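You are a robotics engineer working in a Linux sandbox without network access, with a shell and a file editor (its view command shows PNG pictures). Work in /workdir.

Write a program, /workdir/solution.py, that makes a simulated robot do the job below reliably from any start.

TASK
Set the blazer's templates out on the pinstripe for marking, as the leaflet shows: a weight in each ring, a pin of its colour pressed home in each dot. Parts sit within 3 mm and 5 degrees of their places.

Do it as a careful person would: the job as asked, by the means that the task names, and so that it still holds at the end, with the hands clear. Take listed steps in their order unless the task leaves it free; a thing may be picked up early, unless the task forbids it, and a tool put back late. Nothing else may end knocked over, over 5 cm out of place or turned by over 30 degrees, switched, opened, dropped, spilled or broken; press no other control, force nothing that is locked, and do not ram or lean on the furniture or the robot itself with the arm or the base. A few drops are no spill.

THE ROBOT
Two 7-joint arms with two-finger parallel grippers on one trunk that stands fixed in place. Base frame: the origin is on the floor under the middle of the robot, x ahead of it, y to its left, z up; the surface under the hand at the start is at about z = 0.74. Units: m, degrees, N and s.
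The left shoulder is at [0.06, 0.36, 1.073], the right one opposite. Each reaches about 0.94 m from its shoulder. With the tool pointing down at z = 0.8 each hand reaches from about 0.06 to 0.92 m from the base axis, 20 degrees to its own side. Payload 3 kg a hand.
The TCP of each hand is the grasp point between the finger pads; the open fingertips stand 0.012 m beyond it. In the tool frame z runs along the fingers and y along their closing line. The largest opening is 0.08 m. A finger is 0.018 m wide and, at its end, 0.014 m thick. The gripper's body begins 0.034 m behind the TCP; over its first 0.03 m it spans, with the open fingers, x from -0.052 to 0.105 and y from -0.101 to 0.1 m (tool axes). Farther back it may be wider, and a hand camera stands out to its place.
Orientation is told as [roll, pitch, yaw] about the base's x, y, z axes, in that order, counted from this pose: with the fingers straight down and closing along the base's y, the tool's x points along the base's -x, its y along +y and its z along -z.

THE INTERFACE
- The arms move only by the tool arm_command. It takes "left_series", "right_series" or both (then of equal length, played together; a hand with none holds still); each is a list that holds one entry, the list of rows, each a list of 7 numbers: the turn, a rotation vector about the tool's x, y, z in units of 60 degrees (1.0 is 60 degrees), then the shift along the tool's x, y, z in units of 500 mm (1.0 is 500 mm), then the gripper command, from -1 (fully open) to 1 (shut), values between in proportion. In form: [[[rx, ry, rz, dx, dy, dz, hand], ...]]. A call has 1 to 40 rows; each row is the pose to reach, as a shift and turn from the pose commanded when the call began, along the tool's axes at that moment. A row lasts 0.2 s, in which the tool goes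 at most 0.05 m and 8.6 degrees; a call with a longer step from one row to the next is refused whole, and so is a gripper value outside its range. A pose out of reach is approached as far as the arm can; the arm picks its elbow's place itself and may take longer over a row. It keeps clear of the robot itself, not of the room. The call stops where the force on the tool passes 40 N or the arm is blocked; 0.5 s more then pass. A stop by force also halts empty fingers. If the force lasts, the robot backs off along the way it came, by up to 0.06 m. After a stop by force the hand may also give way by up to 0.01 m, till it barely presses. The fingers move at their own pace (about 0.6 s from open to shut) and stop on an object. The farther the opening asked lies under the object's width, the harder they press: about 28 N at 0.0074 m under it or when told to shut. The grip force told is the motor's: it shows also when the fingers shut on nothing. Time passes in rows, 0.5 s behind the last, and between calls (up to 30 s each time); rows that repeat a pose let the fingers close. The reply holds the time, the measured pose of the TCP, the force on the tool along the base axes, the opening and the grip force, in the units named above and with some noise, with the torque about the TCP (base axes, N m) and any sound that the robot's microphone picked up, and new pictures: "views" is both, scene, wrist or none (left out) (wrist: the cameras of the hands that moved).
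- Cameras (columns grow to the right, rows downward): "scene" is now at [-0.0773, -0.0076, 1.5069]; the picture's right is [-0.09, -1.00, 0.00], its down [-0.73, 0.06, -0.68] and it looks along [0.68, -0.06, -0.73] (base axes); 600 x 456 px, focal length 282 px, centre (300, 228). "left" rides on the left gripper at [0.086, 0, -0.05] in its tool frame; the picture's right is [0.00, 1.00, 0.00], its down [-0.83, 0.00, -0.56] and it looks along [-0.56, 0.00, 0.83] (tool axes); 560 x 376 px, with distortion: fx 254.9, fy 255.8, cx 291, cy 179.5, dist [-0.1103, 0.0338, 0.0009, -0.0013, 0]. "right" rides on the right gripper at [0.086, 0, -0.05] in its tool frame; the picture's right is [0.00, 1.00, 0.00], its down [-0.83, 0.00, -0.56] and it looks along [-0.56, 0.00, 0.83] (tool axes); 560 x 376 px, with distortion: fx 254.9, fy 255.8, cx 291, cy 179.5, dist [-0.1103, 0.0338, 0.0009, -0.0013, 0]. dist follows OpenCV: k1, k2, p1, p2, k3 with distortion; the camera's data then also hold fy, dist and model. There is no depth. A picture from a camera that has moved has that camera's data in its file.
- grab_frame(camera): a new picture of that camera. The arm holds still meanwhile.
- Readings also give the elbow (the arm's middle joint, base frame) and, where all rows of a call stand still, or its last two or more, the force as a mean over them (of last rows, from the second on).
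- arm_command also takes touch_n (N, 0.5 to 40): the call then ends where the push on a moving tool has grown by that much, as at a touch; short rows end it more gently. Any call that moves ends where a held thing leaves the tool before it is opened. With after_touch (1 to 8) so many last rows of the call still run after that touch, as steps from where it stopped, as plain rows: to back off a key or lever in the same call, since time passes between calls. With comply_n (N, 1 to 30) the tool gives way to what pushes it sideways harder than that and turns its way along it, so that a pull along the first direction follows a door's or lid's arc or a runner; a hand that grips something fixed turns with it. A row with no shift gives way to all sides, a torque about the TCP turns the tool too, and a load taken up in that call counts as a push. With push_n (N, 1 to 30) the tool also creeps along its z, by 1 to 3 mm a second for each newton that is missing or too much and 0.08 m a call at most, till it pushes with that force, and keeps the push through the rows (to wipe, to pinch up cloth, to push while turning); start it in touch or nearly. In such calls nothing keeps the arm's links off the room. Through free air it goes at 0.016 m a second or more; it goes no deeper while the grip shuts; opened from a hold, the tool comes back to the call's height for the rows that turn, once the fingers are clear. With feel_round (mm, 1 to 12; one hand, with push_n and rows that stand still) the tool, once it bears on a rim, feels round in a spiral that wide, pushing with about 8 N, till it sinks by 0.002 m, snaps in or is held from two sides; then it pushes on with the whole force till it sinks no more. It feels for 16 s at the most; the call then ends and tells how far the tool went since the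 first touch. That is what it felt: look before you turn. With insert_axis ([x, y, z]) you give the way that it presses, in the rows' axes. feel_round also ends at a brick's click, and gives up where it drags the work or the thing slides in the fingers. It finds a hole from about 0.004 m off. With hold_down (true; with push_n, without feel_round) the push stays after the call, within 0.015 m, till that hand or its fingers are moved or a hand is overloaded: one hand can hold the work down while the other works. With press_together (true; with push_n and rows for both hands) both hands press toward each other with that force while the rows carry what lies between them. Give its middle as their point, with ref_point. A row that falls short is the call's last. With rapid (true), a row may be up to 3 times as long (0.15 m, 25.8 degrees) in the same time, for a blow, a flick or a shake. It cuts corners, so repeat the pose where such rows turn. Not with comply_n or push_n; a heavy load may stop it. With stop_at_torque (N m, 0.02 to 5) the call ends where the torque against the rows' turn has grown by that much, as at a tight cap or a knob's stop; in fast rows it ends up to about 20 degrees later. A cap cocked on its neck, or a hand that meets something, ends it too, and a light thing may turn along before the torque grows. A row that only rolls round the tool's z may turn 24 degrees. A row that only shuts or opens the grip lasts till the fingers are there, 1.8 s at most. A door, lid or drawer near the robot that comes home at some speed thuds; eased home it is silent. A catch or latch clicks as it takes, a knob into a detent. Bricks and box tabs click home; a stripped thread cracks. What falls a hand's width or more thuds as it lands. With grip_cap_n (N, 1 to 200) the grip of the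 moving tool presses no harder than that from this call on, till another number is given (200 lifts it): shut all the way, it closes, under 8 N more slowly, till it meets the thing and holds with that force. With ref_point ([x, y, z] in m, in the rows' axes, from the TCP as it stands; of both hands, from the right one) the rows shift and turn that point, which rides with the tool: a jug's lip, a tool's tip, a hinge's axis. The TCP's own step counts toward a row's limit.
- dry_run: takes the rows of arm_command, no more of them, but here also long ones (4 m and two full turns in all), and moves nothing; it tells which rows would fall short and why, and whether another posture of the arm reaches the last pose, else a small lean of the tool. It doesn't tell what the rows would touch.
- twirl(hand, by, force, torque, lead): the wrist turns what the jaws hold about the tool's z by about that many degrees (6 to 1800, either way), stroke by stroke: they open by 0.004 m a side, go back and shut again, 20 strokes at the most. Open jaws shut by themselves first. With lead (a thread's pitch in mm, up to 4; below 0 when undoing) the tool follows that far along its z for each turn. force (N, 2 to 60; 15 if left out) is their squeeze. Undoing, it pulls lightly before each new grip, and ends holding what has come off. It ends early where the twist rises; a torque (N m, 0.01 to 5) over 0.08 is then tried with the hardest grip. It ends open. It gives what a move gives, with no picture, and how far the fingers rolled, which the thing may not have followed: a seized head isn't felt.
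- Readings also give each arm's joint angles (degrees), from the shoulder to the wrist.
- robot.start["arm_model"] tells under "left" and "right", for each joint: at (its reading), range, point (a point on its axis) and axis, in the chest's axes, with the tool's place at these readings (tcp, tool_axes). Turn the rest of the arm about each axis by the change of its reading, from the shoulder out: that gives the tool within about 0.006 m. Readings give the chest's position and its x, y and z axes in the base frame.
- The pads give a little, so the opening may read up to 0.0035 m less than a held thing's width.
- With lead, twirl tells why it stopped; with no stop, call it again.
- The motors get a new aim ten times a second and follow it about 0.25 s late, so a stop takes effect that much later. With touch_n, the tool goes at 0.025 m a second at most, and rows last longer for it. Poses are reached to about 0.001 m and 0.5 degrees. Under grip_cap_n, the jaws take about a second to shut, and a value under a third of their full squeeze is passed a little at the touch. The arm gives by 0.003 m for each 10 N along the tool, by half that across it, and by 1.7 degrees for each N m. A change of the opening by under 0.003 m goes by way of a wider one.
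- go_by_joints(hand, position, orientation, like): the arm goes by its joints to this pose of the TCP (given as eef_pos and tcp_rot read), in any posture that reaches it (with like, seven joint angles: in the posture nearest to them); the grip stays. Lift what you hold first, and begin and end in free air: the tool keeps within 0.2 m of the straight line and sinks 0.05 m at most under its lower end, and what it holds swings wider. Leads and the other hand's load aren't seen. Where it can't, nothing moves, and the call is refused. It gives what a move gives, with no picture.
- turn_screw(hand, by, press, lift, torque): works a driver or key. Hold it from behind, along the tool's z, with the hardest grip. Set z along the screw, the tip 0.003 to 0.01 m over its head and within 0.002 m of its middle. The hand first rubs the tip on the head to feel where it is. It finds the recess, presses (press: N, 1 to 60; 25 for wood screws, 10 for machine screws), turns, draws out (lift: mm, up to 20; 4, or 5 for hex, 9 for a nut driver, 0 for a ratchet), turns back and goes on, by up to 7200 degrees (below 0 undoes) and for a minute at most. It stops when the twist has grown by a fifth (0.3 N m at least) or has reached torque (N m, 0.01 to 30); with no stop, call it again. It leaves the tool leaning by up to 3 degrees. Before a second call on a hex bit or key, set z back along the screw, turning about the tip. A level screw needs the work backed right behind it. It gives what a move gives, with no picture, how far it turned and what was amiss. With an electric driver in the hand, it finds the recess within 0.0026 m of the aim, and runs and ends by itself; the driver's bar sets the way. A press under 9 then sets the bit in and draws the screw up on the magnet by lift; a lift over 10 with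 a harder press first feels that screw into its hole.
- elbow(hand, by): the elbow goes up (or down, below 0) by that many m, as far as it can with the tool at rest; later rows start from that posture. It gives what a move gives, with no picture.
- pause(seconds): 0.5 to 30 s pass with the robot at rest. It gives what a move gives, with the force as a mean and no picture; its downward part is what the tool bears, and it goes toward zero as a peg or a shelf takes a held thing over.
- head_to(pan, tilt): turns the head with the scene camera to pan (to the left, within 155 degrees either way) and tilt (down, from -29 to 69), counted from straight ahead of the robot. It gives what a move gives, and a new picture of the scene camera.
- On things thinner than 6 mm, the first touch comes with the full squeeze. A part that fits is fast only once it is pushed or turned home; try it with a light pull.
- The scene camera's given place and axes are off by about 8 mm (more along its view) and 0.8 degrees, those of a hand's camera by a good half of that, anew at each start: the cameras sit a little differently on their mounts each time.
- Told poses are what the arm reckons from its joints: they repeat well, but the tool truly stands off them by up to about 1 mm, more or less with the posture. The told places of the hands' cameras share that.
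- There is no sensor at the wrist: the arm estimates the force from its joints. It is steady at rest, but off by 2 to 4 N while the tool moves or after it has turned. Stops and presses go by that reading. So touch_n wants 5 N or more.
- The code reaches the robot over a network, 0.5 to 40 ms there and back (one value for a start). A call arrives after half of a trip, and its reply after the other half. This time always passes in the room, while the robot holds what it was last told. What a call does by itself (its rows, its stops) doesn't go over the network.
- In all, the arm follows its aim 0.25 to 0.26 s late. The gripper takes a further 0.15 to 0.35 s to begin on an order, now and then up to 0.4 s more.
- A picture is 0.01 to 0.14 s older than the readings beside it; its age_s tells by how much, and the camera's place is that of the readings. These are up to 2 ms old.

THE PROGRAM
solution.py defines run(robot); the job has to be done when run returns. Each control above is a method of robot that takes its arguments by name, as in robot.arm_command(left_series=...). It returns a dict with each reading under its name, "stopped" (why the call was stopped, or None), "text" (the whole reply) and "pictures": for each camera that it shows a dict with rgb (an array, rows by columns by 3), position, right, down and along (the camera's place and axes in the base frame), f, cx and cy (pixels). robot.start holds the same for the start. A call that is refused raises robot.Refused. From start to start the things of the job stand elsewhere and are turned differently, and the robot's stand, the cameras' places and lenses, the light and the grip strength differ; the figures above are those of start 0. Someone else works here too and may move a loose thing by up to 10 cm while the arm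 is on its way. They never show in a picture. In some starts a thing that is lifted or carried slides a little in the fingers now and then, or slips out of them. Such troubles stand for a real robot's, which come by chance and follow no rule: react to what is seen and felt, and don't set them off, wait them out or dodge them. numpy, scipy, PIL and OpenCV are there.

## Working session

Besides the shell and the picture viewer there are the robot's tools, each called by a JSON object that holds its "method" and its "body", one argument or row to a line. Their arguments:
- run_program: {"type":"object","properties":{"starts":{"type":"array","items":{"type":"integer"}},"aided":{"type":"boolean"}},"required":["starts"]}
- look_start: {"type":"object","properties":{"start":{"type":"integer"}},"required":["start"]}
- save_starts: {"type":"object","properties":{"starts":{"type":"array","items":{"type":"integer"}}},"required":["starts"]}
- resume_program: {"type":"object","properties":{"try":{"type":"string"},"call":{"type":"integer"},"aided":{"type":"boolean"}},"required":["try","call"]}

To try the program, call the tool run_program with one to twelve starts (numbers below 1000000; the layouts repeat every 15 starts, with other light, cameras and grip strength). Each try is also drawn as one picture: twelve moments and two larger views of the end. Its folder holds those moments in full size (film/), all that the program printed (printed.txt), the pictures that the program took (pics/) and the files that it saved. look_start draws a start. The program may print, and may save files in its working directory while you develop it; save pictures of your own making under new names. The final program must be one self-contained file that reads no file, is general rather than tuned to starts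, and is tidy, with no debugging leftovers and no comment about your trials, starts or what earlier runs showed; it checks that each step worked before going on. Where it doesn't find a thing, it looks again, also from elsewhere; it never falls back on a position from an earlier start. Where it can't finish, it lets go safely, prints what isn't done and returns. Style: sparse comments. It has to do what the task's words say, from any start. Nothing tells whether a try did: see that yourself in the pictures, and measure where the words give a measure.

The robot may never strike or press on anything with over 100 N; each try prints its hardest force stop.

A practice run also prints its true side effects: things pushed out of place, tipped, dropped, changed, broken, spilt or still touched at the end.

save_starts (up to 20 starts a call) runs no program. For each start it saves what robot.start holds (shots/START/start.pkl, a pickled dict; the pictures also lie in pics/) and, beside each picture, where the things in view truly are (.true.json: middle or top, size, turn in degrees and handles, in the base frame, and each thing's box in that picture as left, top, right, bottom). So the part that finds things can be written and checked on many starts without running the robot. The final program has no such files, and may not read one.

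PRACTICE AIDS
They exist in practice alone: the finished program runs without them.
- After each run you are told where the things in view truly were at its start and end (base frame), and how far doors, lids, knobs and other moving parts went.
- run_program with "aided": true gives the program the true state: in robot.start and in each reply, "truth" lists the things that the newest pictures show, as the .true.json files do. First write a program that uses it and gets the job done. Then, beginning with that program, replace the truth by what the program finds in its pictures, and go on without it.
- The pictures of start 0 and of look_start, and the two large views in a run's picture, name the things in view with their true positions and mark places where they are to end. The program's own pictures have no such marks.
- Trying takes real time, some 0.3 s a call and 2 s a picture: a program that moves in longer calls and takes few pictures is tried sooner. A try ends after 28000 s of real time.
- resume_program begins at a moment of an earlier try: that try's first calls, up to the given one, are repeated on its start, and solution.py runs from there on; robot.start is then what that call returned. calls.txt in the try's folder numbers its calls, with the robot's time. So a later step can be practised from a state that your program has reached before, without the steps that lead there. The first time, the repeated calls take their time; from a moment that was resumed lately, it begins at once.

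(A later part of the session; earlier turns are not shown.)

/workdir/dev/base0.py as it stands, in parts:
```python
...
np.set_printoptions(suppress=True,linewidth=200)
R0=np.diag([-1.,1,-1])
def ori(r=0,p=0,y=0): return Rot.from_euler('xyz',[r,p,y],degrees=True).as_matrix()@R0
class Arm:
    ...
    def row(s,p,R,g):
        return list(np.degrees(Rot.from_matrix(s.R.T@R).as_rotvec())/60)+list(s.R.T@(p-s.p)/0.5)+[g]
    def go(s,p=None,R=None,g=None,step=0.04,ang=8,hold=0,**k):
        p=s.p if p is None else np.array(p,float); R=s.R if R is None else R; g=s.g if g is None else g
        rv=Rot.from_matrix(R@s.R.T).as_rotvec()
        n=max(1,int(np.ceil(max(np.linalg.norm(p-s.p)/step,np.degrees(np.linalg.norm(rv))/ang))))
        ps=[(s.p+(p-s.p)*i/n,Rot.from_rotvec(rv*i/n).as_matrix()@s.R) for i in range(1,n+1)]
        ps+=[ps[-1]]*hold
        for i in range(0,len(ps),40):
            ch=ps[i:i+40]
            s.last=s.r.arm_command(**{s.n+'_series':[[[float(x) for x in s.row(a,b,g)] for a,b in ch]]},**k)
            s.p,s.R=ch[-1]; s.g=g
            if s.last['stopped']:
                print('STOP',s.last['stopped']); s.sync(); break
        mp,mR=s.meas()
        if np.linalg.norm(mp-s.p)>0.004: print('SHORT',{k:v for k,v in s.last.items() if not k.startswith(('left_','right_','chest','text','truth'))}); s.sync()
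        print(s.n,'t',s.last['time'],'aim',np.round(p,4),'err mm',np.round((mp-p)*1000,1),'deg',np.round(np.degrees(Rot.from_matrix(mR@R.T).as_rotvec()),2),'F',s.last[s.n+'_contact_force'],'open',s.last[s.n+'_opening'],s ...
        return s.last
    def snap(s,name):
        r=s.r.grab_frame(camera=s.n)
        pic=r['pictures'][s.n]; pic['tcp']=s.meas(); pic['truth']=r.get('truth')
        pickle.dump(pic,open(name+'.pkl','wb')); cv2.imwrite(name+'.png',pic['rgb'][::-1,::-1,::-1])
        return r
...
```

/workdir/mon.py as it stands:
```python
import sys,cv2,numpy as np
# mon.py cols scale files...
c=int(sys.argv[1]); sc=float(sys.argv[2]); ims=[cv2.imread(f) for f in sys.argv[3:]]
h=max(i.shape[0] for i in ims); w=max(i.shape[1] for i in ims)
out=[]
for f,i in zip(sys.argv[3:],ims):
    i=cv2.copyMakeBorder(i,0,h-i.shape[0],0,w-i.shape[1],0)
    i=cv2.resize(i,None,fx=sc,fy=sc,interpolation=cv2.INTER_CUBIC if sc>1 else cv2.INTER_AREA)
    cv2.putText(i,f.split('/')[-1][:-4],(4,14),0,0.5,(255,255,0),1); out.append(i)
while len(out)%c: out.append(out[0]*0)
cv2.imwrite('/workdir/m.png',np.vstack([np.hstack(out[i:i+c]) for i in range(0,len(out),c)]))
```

{"method": "run_program", "body": {
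  "starts": [8,3,7],
  "aided": true
}}

```text
start 8: the program ran to its end; ended at 47 s after 41 calls; force stops 0; side effects: none; picture: runs/004_start8/film.png
truly, at the start (base frame, m): collar template middle [0.546, 0.229, 0.752], turned -163.0 degrees; cloth weight middle [0.788, 0.255, 0.755], turned -119.0 degrees; flap template middle [0.663, 0.374, 0.75], turned 0.0 degrees; cloth weight middle [0.768, 0.16, 0.755], turned 67.0 degrees; cuff template middle [0.59, -0.474, 0.75], turned 143.0 degrees; cloth weight middle [0.782, 0.081, 0.755], turned -95.0 degrees; lapel template middle [0.619, -0.321, 0.75], turned 174.0 degrees; cloth weight middle [0.777, -0.019, 0.755], turned -154.0 degrees; red marking pin middle [0.731, -0.172, 0.746], turned 8.0 degrees; blue marking pin middle [0.693, -0.102, 0.765], turned 153.0 degrees; blue marking pin middle [0.756, -0.353, 0.746], turned 163.0 degrees; red marking pin middle [0.606, -0.102, 0.765], turned 27.0 degrees; red marking pin middle [0.874, -0.326, 0.746], turned -102.0 degrees; leaflet middle [0.924, -0.035, 0.873], turned -90.0 degrees
truly, at the end (base frame, m): collar template middle [0.546, 0.229, 0.752], turned -163.0 degrees; cloth weight middle [0.788, 0.255, 0.755], turned -119.0 degrees; flap template middle [0.663, 0.374, 0.75], turned 0.0 degrees; cloth weight middle [0.768, 0.16, 0.755], turned 67.0 degrees; cuff template middle [0.59, -0.474, 0.75], turned 143.0 degrees; cloth weight middle [0.782, 0.081, 0.755], turned -95.0 degrees; lapel template middle [0.619, -0.321, 0.75], turned 174.0 degrees; cloth weight middle [0.777, -0.019, 0.755], turned -154.0 degrees; red marking pin middle [0.731, -0.172, 0.746], turned 8.0 degrees; blue marking pin middle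 [0.693, -0.102, 0.765], turned 153.0 degrees; blue marking pin middle [0.756, -0.353, 0.746], turned 163.0 degrees; red marking pin middle [0.606, -0.102, 0.765], turned 27.0 degrees; red marking pin middle [0.874, -0.326, 0.746], turned -102.0 degrees; leaflet middle [0.924, -0.035, 0.873], turned -90.0 degrees
0, 'tilt': 0, 'foot_top_z': [0.74, 1.005]}], 'pictures': {}}
{'stopped': None, 'text': 'right hand would fall short: row 1 (row 1: joint 2, 7 at its end (1 is at the shoulder); short by 0.001 m and 40.0 degrees; another posture of the arm reaches the last pose)', 'right hand would fall short': 'row 1 (row 1: joint 2, 7 at its end (1 is at the shoulder); short by 0.001 m and 40.0 degrees; another posture of the arm reaches the last pose)', 'truth': [{'name': 'collar template', 'centre': [0.546, 0.229, 0.752], 'size': [0.209, 0.08, 0.021], 'yaw': -163.0, 'tilt': 2, 'foot_top_z': [0.74, 0.764]}, {'name': 'cloth weight', 'centre': [0.788, 0.255, 0.755], 'size': [0.042, 0.042, 0.03], 'yaw': -119.0, 'tilt': 0, 'foot_top_z': [0.74, 0.77]}, {'name': 'flap template', 'centre': [0.663, 0.374, 0.75], 'size': [0.15, 0.068, 0.021], 'yaw': 0.0, 'tilt': 0, 'foot_top_z': [0.74, 0.761]}, {'name': 'cloth weight', 'centre': [0.768, 0.16, 0.755], 'size': [0.042, 0.042, 0.03], 'yaw': 67.0, 'tilt': 0, 'foot_top_z': [0.74, 0.77]}, {'name': 'cuff template', 'centre': [0.59, -0.474, 0.75], 'size': [0.16, 0.072, 0.021], 'yaw': 143.0, 'tilt': 0, 'foot_top_z': [0.74, 0.761]}, {'name': 'cloth weight', 'centre': [0.782, 0.081, 0.755], 'size': [0.042, 0.042, 0.03], 'yaw': -95.0, 'tilt': 0, 'foot_top_z': [0.74, 0.77]}, {'name': 'lapel template', 'centre': [0.619, -0.321, 0.75], 'size': [0.215, 0.082, 0.021], 'yaw': 174.0, 'tilt': 0, 'foot_top_z': [0.74, 0.761]}, {'name': 'cloth weight', 'centre':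 [0.777, -0.019, 0.755], 'size': [0.042, 0.042, 0.03], 'yaw': -154.0, 'tilt': 0, 'foot_top_z': [0.74, 0.77]}, {'name': 'red marking pin', 'centre': [0.731, -0.172, 0.746], 'size': [0.012, 0.012, 0.038], 'yaw': 8.0, 'tilt': 90, 'foot_top_z': [0.74, 0.752]}, {'name': 'blue marking pin', 'centre': [0.693, -0.102, 0.765], 'size': [0.012, 0.012, 0.038], 'yaw': 153.0, 'tilt': 0, 'foot_top_z': [0.746, 0.784]}, {'name': 'blue marking pin', 'centre': [0.756, -0.353, 0.746], 'size': [0.012, 0.012, 0.038], 'yaw': 163.0, 'tilt': 90, 'foot_top_z': [0.74, 0.752]}, {'name': 'red marking pin', 'centre': [0.606, -0.102, 0.765], 'size': [0.012, 0.012, 0.038], 'yaw': 27.0, 'tilt': 0, 'foot_top_z': [0.746, 0.784]}, {'name': 'red marking pin', 'centre': [0.874, -0.326, 0.746], 'size': [0.012, 0.012, 0.038], 'yaw': -102.0, 'tilt': 90, 'foot_top_z': [0.74, 0.752]}, {'name': 'leaflet', 'centre': [0.924, -0.035, 0.873], 'size': [0.42, 0.193, 0.265], 'yaw': -90.0, 'tilt': 0, 'foot_top_z': [0.74, 1.005]}], 'pictures': {}}

start 3: the program ran to its end; ended at 22 s after 18 calls; force stops 0; side effects: none; picture: runs/004_start3/film.png
truly, at the start (base frame, m): collar template middle [0.637, 0.254, 0.75], turned -2.0 degrees; cloth weight middle [0.793, 0.23, 0.755], turned 111.0 degrees; flap template middle [0.665, 0.368, 0.75], turned 169.0 degrees; cloth weight middle [0.784, 0.115, 0.755], turned 31.0 degrees; cuff template middle [0.545, -0.454, 0.75], turned -175.0 degrees; cloth weight middle [0.82, 0.32, 0.755], turned 129.0 degrees; lapel template middle [0.617, -0.323, 0.75], turned 179.0 degrees; cloth weight middle [0.777, 0.001, 0.755], turned 16.0 degrees; red marking pin middle [0.734, 0.143, 0.746], turned -9.0 degrees; blue marking pin middle [0.765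, 0.057, 0.746], turned -62.0 degrees; blue marking pin middle [0.824, -0.368, 0.746], turned -60.0 degrees; red marking pin middle [0.545, -0.056, 0.763], turned 153.0 degrees; red marking pin middle [0.647, -0.106, 0.764], turned -108.0 degrees; small button back middle [0.55, 0.49, 0.747], turned 164.0 degrees; large button back middle [0.625, 0.485, 0.747], turned 90.0 degrees
truly, at the end (base frame, m): collar template middle [0.637, 0.254, 0.75], turned -2.0 degrees; cloth weight middle [0.793, 0.23, 0.755], turned 111.0 degrees; flap template middle [0.665, 0.368, 0.75], turned 169.0 degrees; cloth weight middle [0.784, 0.115, 0.755], turned 31.0 degrees; cuff template middle [0.545, -0.454, 0.75], turned -175.0 degrees; cloth weight middle [0.82, 0.32, 0.755], turned 129.0 degrees; lapel template middle [0.617, -0.323, 0.75], turned 179.0 degrees; cloth weight middle [0.777, 0.001, 0.755], turned 16.0 degrees; red marking pin middle [0.734, 0.143, 0.746], turned -9.0 degrees; blue marking pin middle [0.765, 0.057, 0.746], turned -62.0 degrees; blue marking pin middle [0.824, -0.368, 0.746], turned -60.0 degrees; red marking pin middle [0.545, -0.056, 0.763], turned 153.0 degrees; red marking pin middle [0.647, -0.106, 0.764], turned -108.0 degrees; leaflet middle [0.924, -0.035, 0.873], turned -90.0 degrees; small button back middle [0.55, 0.49, 0.747], turned 164.0 degrees; large satin button shell middle [0.53, 0.575, 0.745], turned 90.0 degrees
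68, 0.746], 90, [0.74, 0.752]), ('red marking pin', [0.545, -0.056, 0.763], 9, [0.743, 0.784]), ('red marking pin', [0.647, -0.106, 0.764], 14, [0.743, 0.784])]
left t 2.0 aim [0.45 0.45 1.05] err mm [-0.5  0.3 -0.2] deg [-0.2  0.  -0.1] F [0.9, 0.6, 0.2] open 0.0799 0.1 q [0.9, -25.1, -13.4, 147.1, -6.5, 57.6, -8.0]
right t 3.5 aim [ 0.5239 -0.2242  0.9   ] err mm [0.3 0.  0.6] deg [ 0.   0.  -0.1] F [0.4, 0.3, 0.2] open 0.0799 0.1 q [10.6, 5.6, 5.6, 140.5, -0.9, 34.0, 17.0]
right t 5.0 aim [ 0.545 -0.056  0.9  ] err mm [0.1 0.6 0.6] deg [0.06 0.21 0.13] F [-1.2, -0.7, 0.9] open 0.0799 0.1 q [24.6, 14.9, 6.9, 131.6, -20.0, 20.8, 38.9]
right t 6.1 aim [ 0.545 -0.056  0.808] err mm [0.2 0.  0.2] deg [ 0.02 -0.1   0.  ] F [-0.5, 0.5, 0.4] open 0.0799 0.1 q [30.5, 27.8, -0.9, 129.4, -28.6, 9.7, 47.5]
right t 7.2 aim [ 0.545 -0.056  0.9  ] err mm [-0.4 -0.1 -0.3] deg [ 0.11 -0.08  0.03] F [-1.8, 0.2, -0.2] open 0.0799 0.1 q [24.9, 14.9, 6.5, 131.9, -20.5, 20.3, 39.4]
right t 9.8 aim [ 0.545 -0.056  0.9  ] err mm [0.  0.2 0.1] deg [-0.    0.19  0.05] F [-2.1, 0.1, 0.9] open 0.0799 0.1 q [-11.4, 21.3, 41.3, 127.9, -0.8, 29.1, -62.3]
right t 10.9 aim [ 0.545 -0.056  0.808] err mm [-0.7  0.6  0.6] deg [0.  0.  0.1] F [-2.3, 0.5, 1.4] open 0.0799 0.0 q [-3.5, 33.1, 31.8, 126.7, -9.1, 18.5, -58.6]
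right t 12.0 aim [ 0.545 -0.056  0.9  ] err mm [ 0.2 -0.1  0. ] deg [ 0.  -0.  -0.1] F [-2.2, 1.2, 0.3] open 0.0799 0.1 q [-11.8, 21.2, 41.6, 128.1, -1.2, 28.8, -61.9]
right t 14.5 aim [ 0.647 -0.106  0.9  ] err mm [-0.1  0.2  0.2] deg [-0.03  0.2  -0.1 ] F [-0.8, 0.2, -0.1] open 0.0799 0.1 q [18.7, 23.6, 4.7, 118.2, -12.6, 24.4, 23.7]
right t 15.8 aim [ 0.647 -0.106  0.809] err mm [-0.3  0.  -0.1] deg [-0.13  0.18  0.17] F [-1.2, -1.0, 0.0] open 0.0799 0.1 q [21.1, 34.7, 1.4, 116.5, -15.6, 14.8, 26.6]
right t 16.9 aim [ 0.647 -0.106  0.9  ] err mm [-0.1 -0.3 -0.9] deg [-0.13  0.18  0.17] F [-1.0, 0.4, 0.0] open 0.0799 0.0 q [18.7, 23.6, 4.6, 118.4, -12.6, 24.1, 23.4]
right t 19.5 aim [ 0.647 -0.106  0.9  ] err mm [ 0.2 -0.1  0.4] deg [ 0.2  -0.1   0.27] F [-3.2, 0.6, 1.2] open 0.0799 0.0 q [-13.2, 31.3, 36.3, 111.6, -5.7, 37.5, -67.7]
right t 20.6 aim [ 0.647 -0.106  0.809] err mm [-0.1  0.8  0.6] deg [ 0.3  -0.1   0.07] F [-2.8, 1.1, 0.3] open 0.0799 0.1 q [-8.7, 41.4, 30.7, 110.4, -10.4, 28.7, -66.5]
right t 21.9 aim [ 0.647 -0.106  0.95 ] err mm [ 0.3  0.  -0.5] deg [ 0.2  -0.1  -0.03] F [-2.2, 0.7, -0.2] open 0.0799 0.0 q [-15.2, 26.4, 38.8, 110.7, -2.8, 42.9, -68.2]

start 7: the program ran to its end; ended at 23 s after 18 calls; force stops 0; side effects: none; picture: runs/004_start7/film.png
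truly, at the start (base frame, m): collar template middle [0.611, 0.148, 0.75], turned 6.0 degrees; cloth weight middle [0.817, 0.133, 0.755], turned -150.0 degrees; flap template middle [0.71, 0.253, 0.75], turned -3.0 degrees; cloth weight middle [0.872, 0.225, 0.755], turned 49.0 degrees; cuff template middle [0.449, -0.542, 0.75], turned -84.0 degrees; cloth weight middle [0.772, 0.063, 0.755], turned 81.0 degrees; lapel template middle [0.623, -0.434, 0.75], turned -170.0 degrees; cloth weight middle [0.776, -0.131, 0.755], turned -108.0 degrees; red marking pin middle [0.722, -0.168, 0.762], turned 133.0 degrees; blue marking pin middle [0.497, -0.264, 0.761], turned 102.0 degrees; blue marking pin middle [0.591, -0.535, 0.746], turned 103.0 degrees; red marking pin middle [0.782, -0.447, 0.746], turned -63.0 degrees; red marking pin middle [0.826, -0.462, 0.746], turned 167.0 degrees
truly, at the end (base frame, m): collar template middle [0.611, 0.148, 0.75], turned 6.0 degrees; cloth weight middle [0.817, 0.133, 0.755], turned -150.0 degrees; flap template middle [0.71, 0.253, 0.75], turned -3.0 degrees; cloth weight middle [0.872, 0.225, 0.755], turned 49.0 degrees; cuff template middle [0.449, -0.542, 0.75], turned -84.0 degrees; cloth weight middle [0.772, 0.063, 0.755], turned 81.0 degrees; lapel template middle [0.623, -0.434, 0.75], turned -170.0 degrees; cloth weight middle [0.776, -0.131, 0.755], turned -108.0 degrees; red marking pin middle [0.722, -0.168, 0.762], turned 133.0 degrees; blue marking pin middle [0.497, -0.264, 0.761], turned 102.0 degrees; blue marking pin middle [0.591, -0.535, 0.746], turned 103.0 degrees; red marking pin middle [0.782, -0.447, 0.746], turned -63.0 degrees; red marking pin middle [0.826, -0.462, 0.746], turned 167.0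 degrees; large satin button shell middle [0.53, 0.475, 0.745], turned 90.0 degrees; small button back middle [0.55, 0.39, 0.747], turned 164.0 degrees; small button back middle [0.525, 0.545, 0.747], turned -159.0 degrees
91, -0.535, 0.746], 90, [0.74, 0.752]), ('red marking pin', [0.782, -0.447, 0.746], 90, [0.74, 0.752]), ('red marking pin', [0.826, -0.462, 0.746], 90, [0.74, 0.752])]
left t 2.8 aim [0.45 0.45 1.05] err mm [-0.8  0.2 -0.7] deg [-0.2  0.  -0.1] F [-0.7, -0.9, -0.1] open 0.08 0.1 q [12.9, -26.9, -24.8, 146.9, -12.6, 58.5, -2.9]
right t 4.3 aim [ 0.4344 -0.3159  0.9   ] err mm [-0.1 -0.5 -0.1] deg [0. 0. 0.] F [1.1, -2.1, -0.5] open 0.08 0.2 q [1.0, -10.1, 6.1, 160.1, 2.1, 30.0, 5.2]
right t 6.6 aim [ 0.722 -0.168  0.9  ] err mm [-0.1 -0.5  0.1] deg [-0.05  0.3   0.2 ] F [-1.5, 0.5, -0.5] open 0.08 0.0 q [9.0, 30.6, 7.6, 106.8, -10.6, 28.6, 13.5]
right t 7.7 aim [ 0.722 -0.168  0.807] err mm [-0.2 -0.4  0.9] deg [0.1  0.02 0.13] F [-1.0, -1.1, 1.7] open 0.08 0.0 q [10.9, 41.0, 4.9, 105.2, -12.7, 19.4, 15.5]
right t 8.8 aim [ 0.722 -0.168  0.9  ] err mm [-0.1 -0.5 -0.1] deg [0.06 0.21 0.13] F [-0.7, -0.3, 0.6] open 0.08 0.1 q [9.2, 30.5, 7.3, 107.0, -10.4, 28.3, 13.5]
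right t 11.3 aim [ 0.722 -0.168  0.9  ] err mm [ 0.6 -0.5  0.4] deg [-0.2   0.1  -0.07] F [0.1, -0.5, 1.2] open 0.08 0.0 q [-16.5, 40.0, 35.1, 96.9, -9.9, 46.2, -72.0]
right t 12.4 aim [ 0.722 -0.168  0.807] err mm [ 0.5 -0.5  0.3] deg [-0.1   0.1  -0.27] F [0.3, -1.3, 0.3] open 0.08 0.0 q [-13.3, 49.2, 30.8, 95.7, -13.1, 38.1, -71.9]
right t 13.6 aim [ 0.722 -0.168  0.9  ] err mm [ 0.2 -0.4  0.3] deg [-0.2   0.1  -0.37] F [0.4, -1.5, -0.2] open 0.08 0.1 q [-16.3, 39.8, 34.8, 97.1, -9.6, 46.0, -71.9]
right t 16.1 aim [ 0.497 -0.264  0.9  ] err mm [ 0.2 -1.  -0.7] deg [ 0.05 -0.3  -0.2 ] F [0.3, -2.1, -0.3] open 0.08 0.1 q [-13.1, -1.8, 25.7, 157.2, 0.2, 9.2, 2.7]
right t 17.2 aim [ 0.497 -0.264  0.806] err mm [-0.2 -0.1  0.2] deg [ 0.05 -0.3   0.1 ] F [-0.2, -0.3, 1.9] open 0.08 0.0 q [12.2, 17.9, -8.6, 151.1, -45.6, -5.8, 40.3]
right t 18.5 aim [ 0.497 -0.264  0.9  ] err mm [ 0.1 -0.9 -0.4] deg [ 0.03 -0.2   0.1 ] F [-0.9, -1.6, -0.8] open 0.08 0.1 q [-22.0, -2.0, 35.0, 157.0, 2.1, 9.4, 1.0]
right t 21.0 aim [ 0.497 -0.264  0.9  ] err mm [ 0.1 -0.7 -0.5] deg [ 0.1  -0.1   0.07] F [-1.9, -1.8, 0.0] open 0.08 0.0 q [-15.8, 0.5, 25.8, 147.9, 28.3, 32.2, -104.2]
right t 22.1 aim [ 0.497 -0.264  0.806] err mm [ 0.1 -0.1 -0.2] deg [ 0.1  -0.1  -0.13] F [-1.2, -1.2, 0.5] open 0.08 0.1 q [-17.8, 18.0, 27.8, 147.0, 24.8, 16.1, -105.0]
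right t 23.4 aim [ 0.497 -0.264  0.95 ] err mm [-0.3 -0.4  0.4] deg [-0.   -0.19 -0.25] F [1.3, -1.3, -1.0] open 0.08 0.0 q [-19.9, -7.7, 29.1, 146.7, 28.9, 41.1, -102.8]
```

```bash
cd /workdir/runs; grep -o "'text': '[^']*'" 004_start8/printed.txt; cd 004_start8; python3 ../../mon.py 3 1.1 side_open.png side_12.png own_12.png front_80.png front_30.png front_12.png front_0.png back_0.png own_0.png; cp ../../m.png ../../m1.png; cd ..; python3 ../mon.py 3 1 004_start8/odd0_10.png 004_start8/odd1_90.png 004_start3/odd0_10.png 004_start3/odd1_90.png 004_start7/odd0_10.png 004_start7/odd1_90.png
```

```text
'text': 'right hand would fall short: row 1 (row 1: the arm is stretched; short by 0.426 m and 0.0 degrees; no clear posture reaches the last pose from here)'
'text': 'every row is in reach'
'text': 'right hand would fall short: row 1 (row 1: the arm would meet the other arm; short by 0.105 m and 0.0 degrees; no clear posture reaches the last pose from here)'
'text': 'right hand would fall short: row 1 (row 1: joint 2, 7 at its end (1 is at the shoulder); short by 0.001 m and 40.0 degrees; another posture of the arm reaches the last pose)'[ WARN:0@0.009] global loadsave.cpp:275 findDecoder imread_('004_start8/odd0_10.png'): can't open/read file: check file path/integrity
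[ WARN:0@0.009] global loadsave.cpp:275 findDecoder imread_('004_start8/odd1_90.png'): can't open/read file: check file path/integrity
[ WARN:0@0.009] global loadsave.cpp:275 findDecoder imread_('004_start3/odd0_10.png'): can't open/read file: check file path/integrity
[ WARN:0@0.009] global loadsave.cpp:275 findDecoder imread_('004_start3/odd1_90.png'): can't open/read file: check file path/integrity
[ WARN:0@0.010] global loadsave.cpp:275 findDecoder imread_('004_start7/odd0_10.png'): can't open/read file: check file path/integrity
[ WARN:0@0.010] global loadsave.cpp:275 findDecoder imread_('004_start7/odd1_90.png'): can't open/read file: check file path/integrity
Traceback (most recent call last):
  File "/workdir/runs/../mon.py", line 4, in <module>
    h=max(i.shape[0] for i in ims); w=max(i.shape[1] for i in ims)
  File "/workdir/runs/../mon.py", line 4, in <genexpr>
    h=max(i.shape[0] for i in ims); w=max(i.shape[1] for i in ims)
          ^^^^^^^
AttributeError: 'NoneType' object has no attribute 'shape'
```

View /workdir/m1.png

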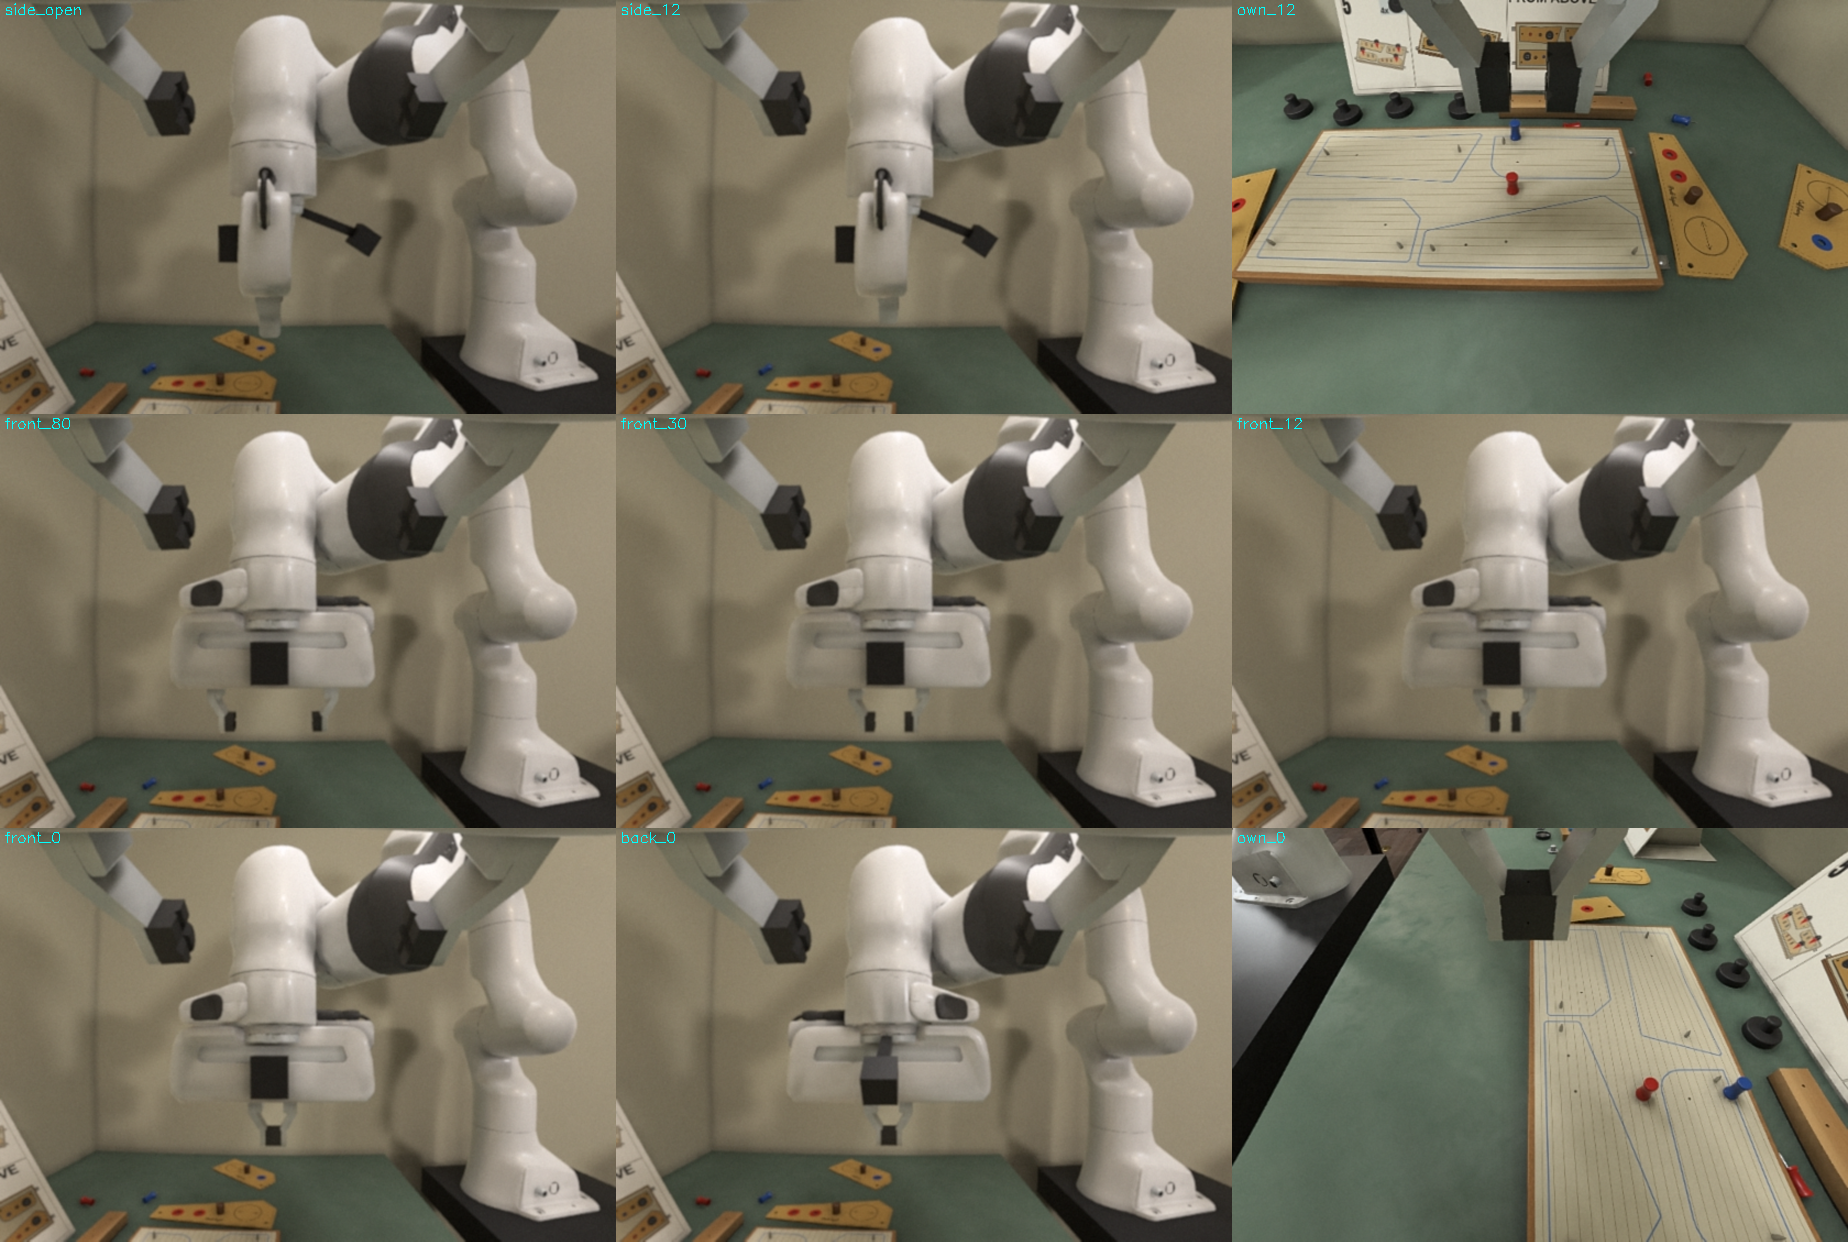

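View /workdir/m.png

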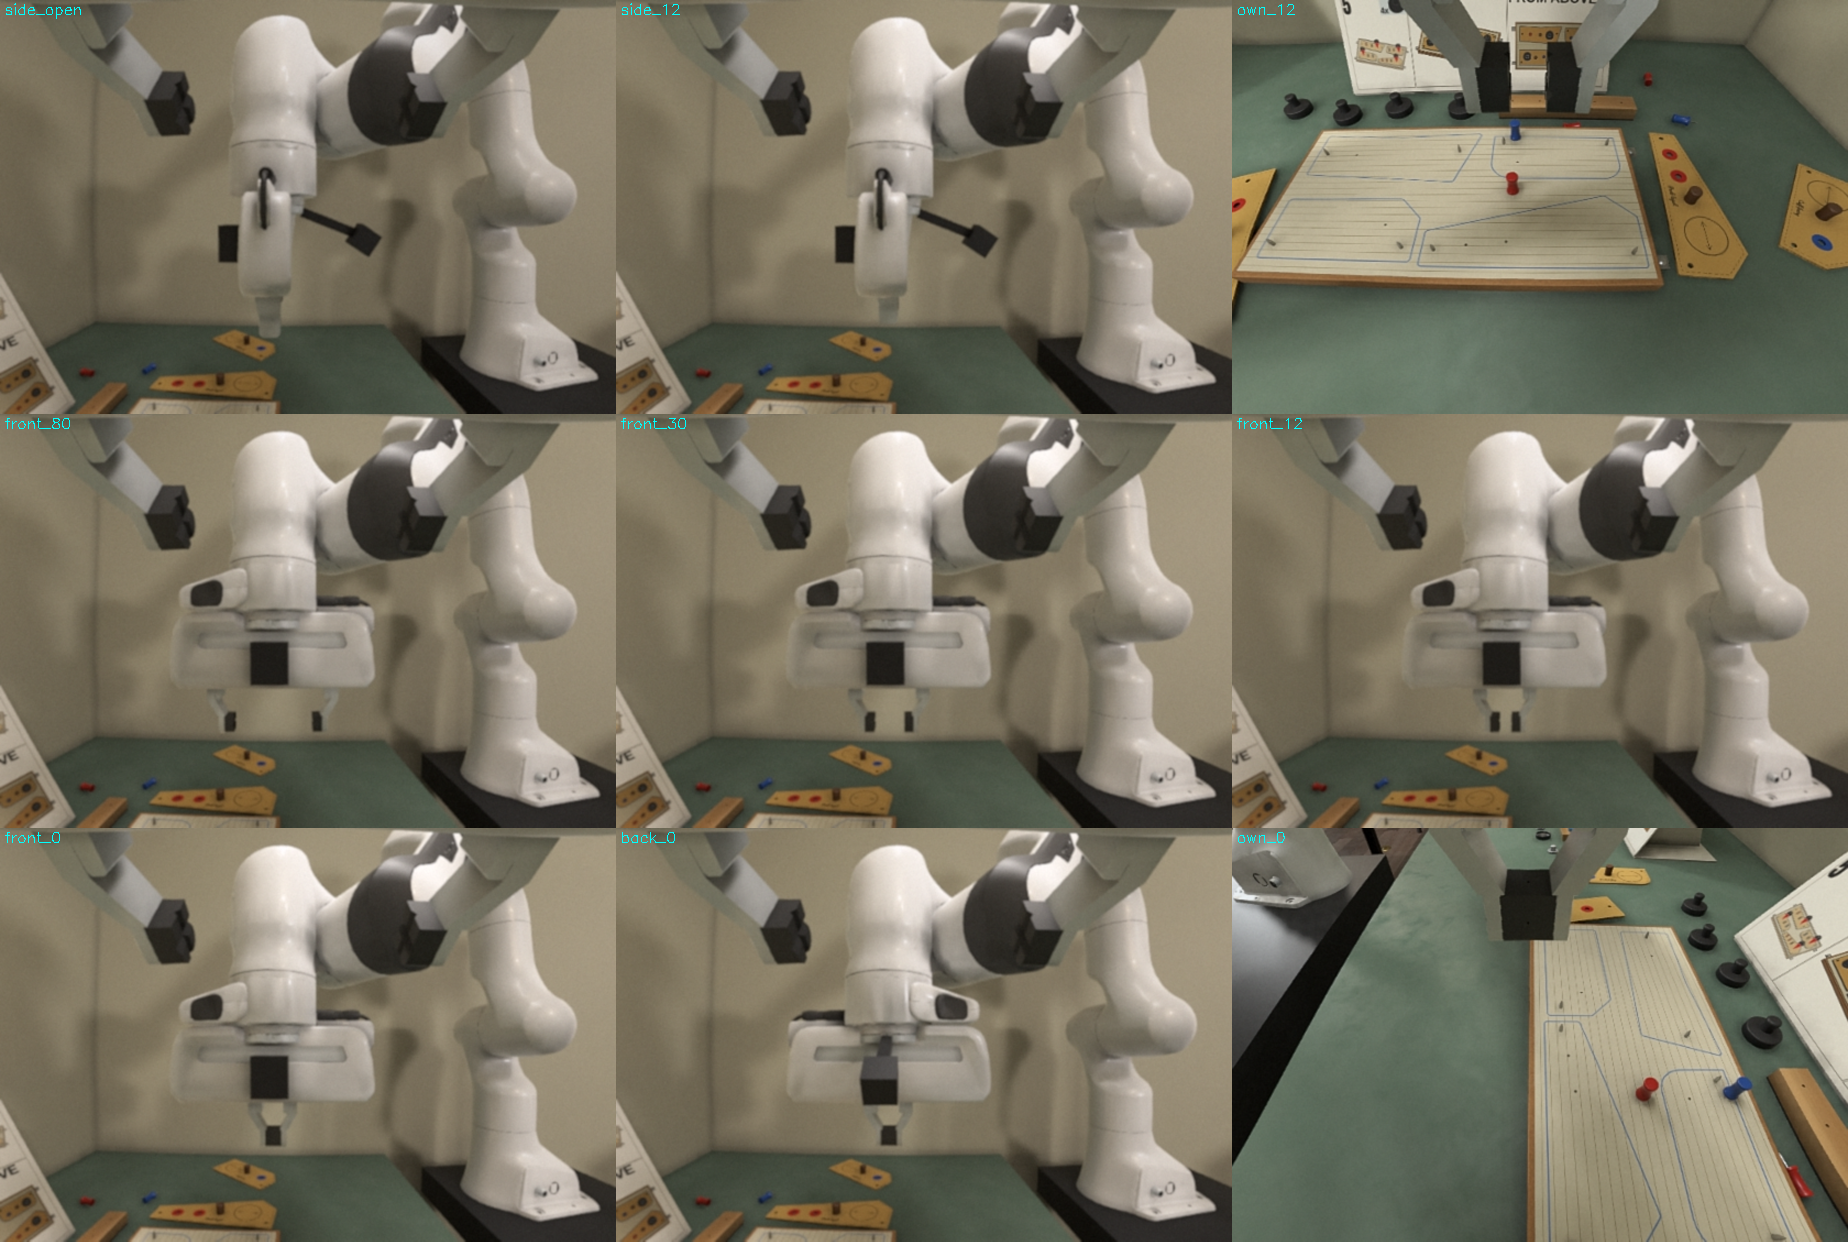

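```bash
cd /workdir/runs; ls 004_start8 004_start3 004_start3/pics| tr '\n' ' '; cd 004_start3; cp $(ls pics/*right.png | sed -n 2p) /tmp/a.png;  cp $(ls pics/*right.png | sed -n 5p) /tmp/b.png; cd ../004_start7; cp $(ls pics/*right.png | sed -n 2p) /tmp/c.png;  cp $(ls pics/*right.png | sed -n 5p) /tmp/d.png; python3 ../../mon.py 2 1 /tmp/[abcd].png
```

```text
004_start3: calls.txt film film.png odd0_0.pkl odd0_0.png odd0_1.pkl odd0_1.png odd1_0.pkl odd1_0.png odd1_1.pkl odd1_1.png pics printed.txt solution.py  004_start3/pics: 000_left.json 000_left.png 000_right.json 000_right.png 000_scene.json 000_scene.png 006_right.json 006_right.png 010_right.json 010_right.png 015_right.json 015_right.png 020_right.json 020_right.png  004_start8: back_0.pkl back_0.png calls.txt film film.png front_0.pkl front_0.png front_12.pkl front_12.png front_30.pkl front_30.png front_80.pkl front_80.png odd0_0.pkl odd0_0.png odd0_1.pkl odd0_1.png odd1_0.pkl odd1_0.png odd1_1.pkl odd1_1.png own_0.pkl own_0.png own_12.pkl own_12.png own_30.pkl own_30.png pics printed.txt side_12.pkl side_12.png side_open.pkl side_open.png solution.py 
```

View /workdir/m.png

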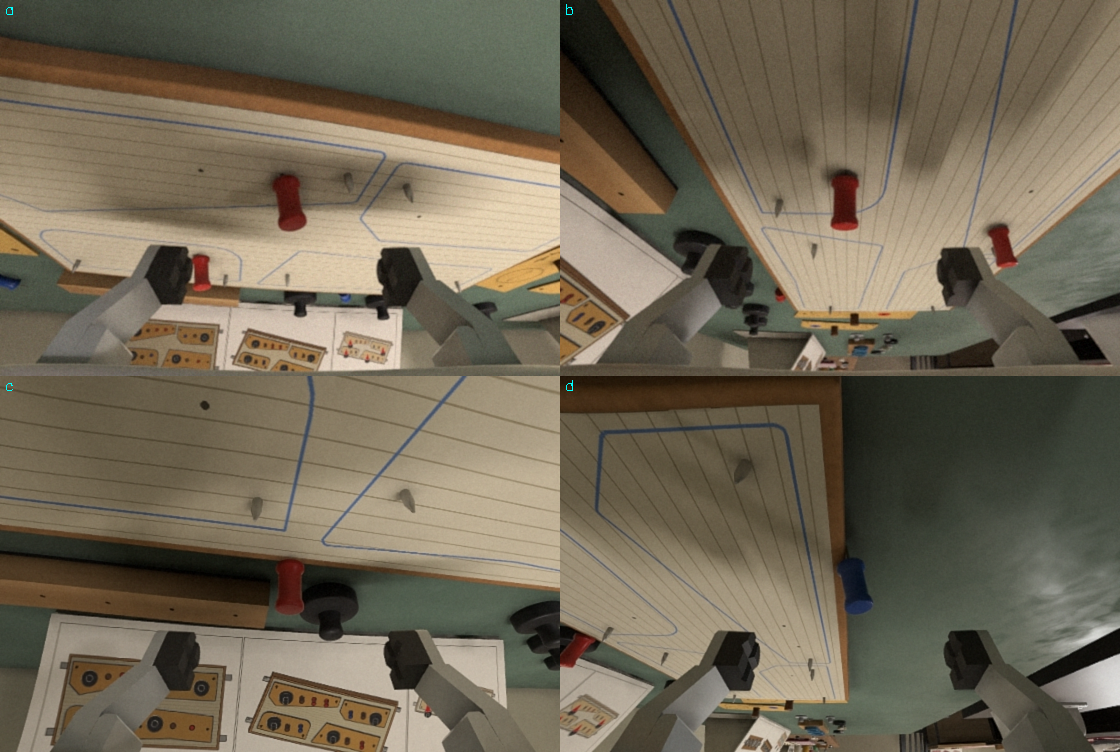

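```bash
cd /workdir; python3 - <<'E'
s=open('dev/base0.py').read()
s=s.replace("R0=np.diag","_log=open('log.txt','w')\ndef print(*a):\n    _log.write(' '.join(map(str,a))+'\\n'); _log.flush()\nR0=np.diag",1)
s=s.replace(",'q',s.last[s.n+'_joint angles'])",",{k:v for k,v in s.last.items() if not k.startswith(('left_','right_','chest','text','truth','time','stopped','pictures','head'))} or '')")
open('dev/base0.py','w').write(s)
E
cat dev/base0.py > solution.py; cat >> solution.py <<'E'
def G(w): return 1-w/0.04
def pins(r,near):
    for t in r['truth']:
        if 'marking pin' in t['name'] and np.linalg.norm(np.array(t['centre'])-near)<0.06: print('   TRUTH',t['name'],t['centre'],t['yaw'],t['tilt'],t['foot_top_z'])
def dry(a,p,R):
    print('   DRY',a.r.dry_run(**{a.n+'_series':[[[float(x) for x in a.row(np.array(p),R,a.g)]]]})['text'])
def run(robot):
    L=Arm(robot,'left'); R=Arm(robot,'right')
    L.go([0.45,0.35,1.0])
    R.go([0.606,-0.102,0.83],ori(),g=G(0.03))
    R.go([0.606,-0.102,0.782],step=0.015)
    R.go(g=1,hold=4)
    for z in (0.783,0.785,0.787,0.790,0.794,0.80):
        R.go([0.606,-0.102,z],hold=2)
    R.go([0.606,-0.102,0.82]); pins(R.snap('held'),R.p)
    R.go([0.606,-0.08,0.80])
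    for z in np.arange(0.792,0.765,-0.002):
        r=R.go([0.606,-0.08,z],hold=2)
        if r['right_contact_force'][2]>30: break
    pins(R.snap('pushed'),R.p)
    R.go(g=G(0.03),hold=4); R.go([0.606,-0.08,0.83]); pins(R.snap('left'),R.p-[0,0,0.05])
    # table touch
    R.go([0.4,-0.2,0.83]); R.go([0.4,-0.2,0.765])
    for z in np.arange(0.754,0.743,-0.002): R.go([0.4,-0.2,z],hold=2)
    R.go([0.4,-0.2,0.85])
    # lying pin end to end
    c=np.array([0.756,-0.353,0.746]); an=163+90-360; a=np.array([np.cos(np.radians(an)),np.sin(np.radians(an)),0])
    Q=ori(0,0,an+90)
    R.go(c+[0,0,0.08],Q,g=G(0.055)); R.go(c+[0,0,0.0075],Q,step=0.015)
    R.go(g=1,hold=6,grip_cap_n=10); R.go(c+[0,0,0.06],step=0.015); pins(R.snap('endwise'),R.p)
    R.go(c+[0,0,0.0075],Q,step=0.015); R.go(g=G(0.055),hold=4,grip_cap_n=200); R.go(c+[0,0,0.05],step=0.015);  r=R.snap('down'); pins(r,R.p)
    t=[t for t in r['truth'] if 'blue' in t['name'] and t['tilt']>45][0]
    c=np.array(t['centre']); an=t['yaw']+90-360; a=np.array([np.cos(np.radians(an)),np.sin(np.radians(an)),0])
    Q=ori(0,0,an+180); p=c+a*0.004
    R.go(p+[0,0,0.05],Q,g=G(0.03)); R.go(p+[0,0,0.0075],step=0.015); R.snap('pregrip')
    R.go(g=1,hold=4); R.go(p+[0,0,0.09],step=0.02); pins(R.snap('across'),R.p)
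    QA=ori(0,-45,90); QB=ori(0,-45,-90); H=np.array([0.5,0,0.88])
    R.go(H,QA); pins(R.snap('present'),R.p)
    hb=H+QA@[-0.025,0,0.0075]
    L.go(hb+QB@[0,0,-0.08],QB,g=G(0.03))
    dry(L,hb,QB); dry(L,hb+QB@[0,0,0.02],QB)
    L.go(hb+QB@[0,0,-0.02],step=0.02); L.snap('approach')
    L.go(hb,step=0.005); L.snap('at')
    L.go(g=1,hold=4); print(L.last['text']); R.go(g=G(0.04),hold=4)
    L.go(hb+QB@[0,0,-0.04],step=0.01); pins(L.snap('taken'),L.p); R.snap('seen')
    R.go([0.5,-0.3,0.95],ori())
    L.go([0.6,0.0,0.81],ori()); pins(L.snap('upright'),L.p)
    L.go([0.6,0.0,0.81],ori(0,4,0))
    L.go([0.6,0.0,0.765],step=0.003,touch_n=25)
    pins(L.snap('in'),L.p)
    L.go(g=G(0.03),hold=4); L.go([0.6,0.0,0.81],ori()); pins(L.snap('in2'),L.p)
    L.go(g=1,hold=4); L.go([0.6,0.0,0.77],step=0.003,touch_n=25); L.go([0.6,0.0,0.81]); pins(L.snap('in3'),L.p)
E
```

```text
(no output)
```

{"method": "run_program", "body": {
  "starts": [8],
  "aided": true
}}

```text
start 8: the program ran to its end; ended at 86 s after 71 calls; force stops 1, the hardest at 54 N; side effects: none; picture: runs/005_start8/film.png
truly, at the start (base frame, m): collar template middle [0.546, 0.229, 0.752], turned -163.0 degrees; cloth weight middle [0.788, 0.255, 0.755], turned -119.0 degrees; flap template middle [0.663, 0.374, 0.75], turned 0.0 degrees; cloth weight middle [0.768, 0.16, 0.755], turned 67.0 degrees; cuff template middle [0.59, -0.474, 0.75], turned 143.0 degrees; cloth weight middle [0.782, 0.081, 0.755], turned -95.0 degrees; lapel template middle [0.619, -0.321, 0.75], turned 174.0 degrees; cloth weight middle [0.777, -0.019, 0.755], turned -154.0 degrees; red marking pin middle [0.731, -0.172, 0.746], turned 8.0 degrees; blue marking pin middle [0.693, -0.102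, 0.765], turned 153.0 degrees; blue marking pin middle [0.756, -0.353, 0.746], turned 163.0 degrees; red marking pin middle [0.606, -0.102, 0.765], turned 27.0 degrees; red marking pin middle [0.874, -0.326, 0.746], turned -102.0 degrees; leaflet middle [0.924, -0.035, 0.873], turned -90.0 degrees
truly, at the end (base frame, m): collar template middle [0.546, 0.229, 0.752], turned -163.0 degrees; cloth weight middle [0.788, 0.255, 0.755], turned -119.0 degrees; cloth weight middle [0.768, 0.16, 0.755], turned 67.0 degrees; cuff template middle [0.59, -0.474, 0.75], turned 143.0 degrees; cloth weight middle [0.782, 0.081, 0.755], turned -95.0 degrees; lapel template middle [0.619, -0.321, 0.75], turned 174.0 degrees; cloth weight middle [0.777, -0.019, 0.755], turned -154.0 degrees; red marking pin middle [0.731, -0.172, 0.746], turned 8.0 degrees; blue marking pin middle [0.693, -0.102, 0.765], turned 153.0 degrees; blue marking pin middle [0.618, -0.012, 0.764], turned -118.0 degrees; red marking pin middle [0.588, -0.071, 0.764], turned 74.0 degrees; red marking pin middle [0.874, -0.326, 0.746], turned -102.0 degrees; leaflet middle [0.924, -0.035, 0.873], turned -90.0 degrees
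```

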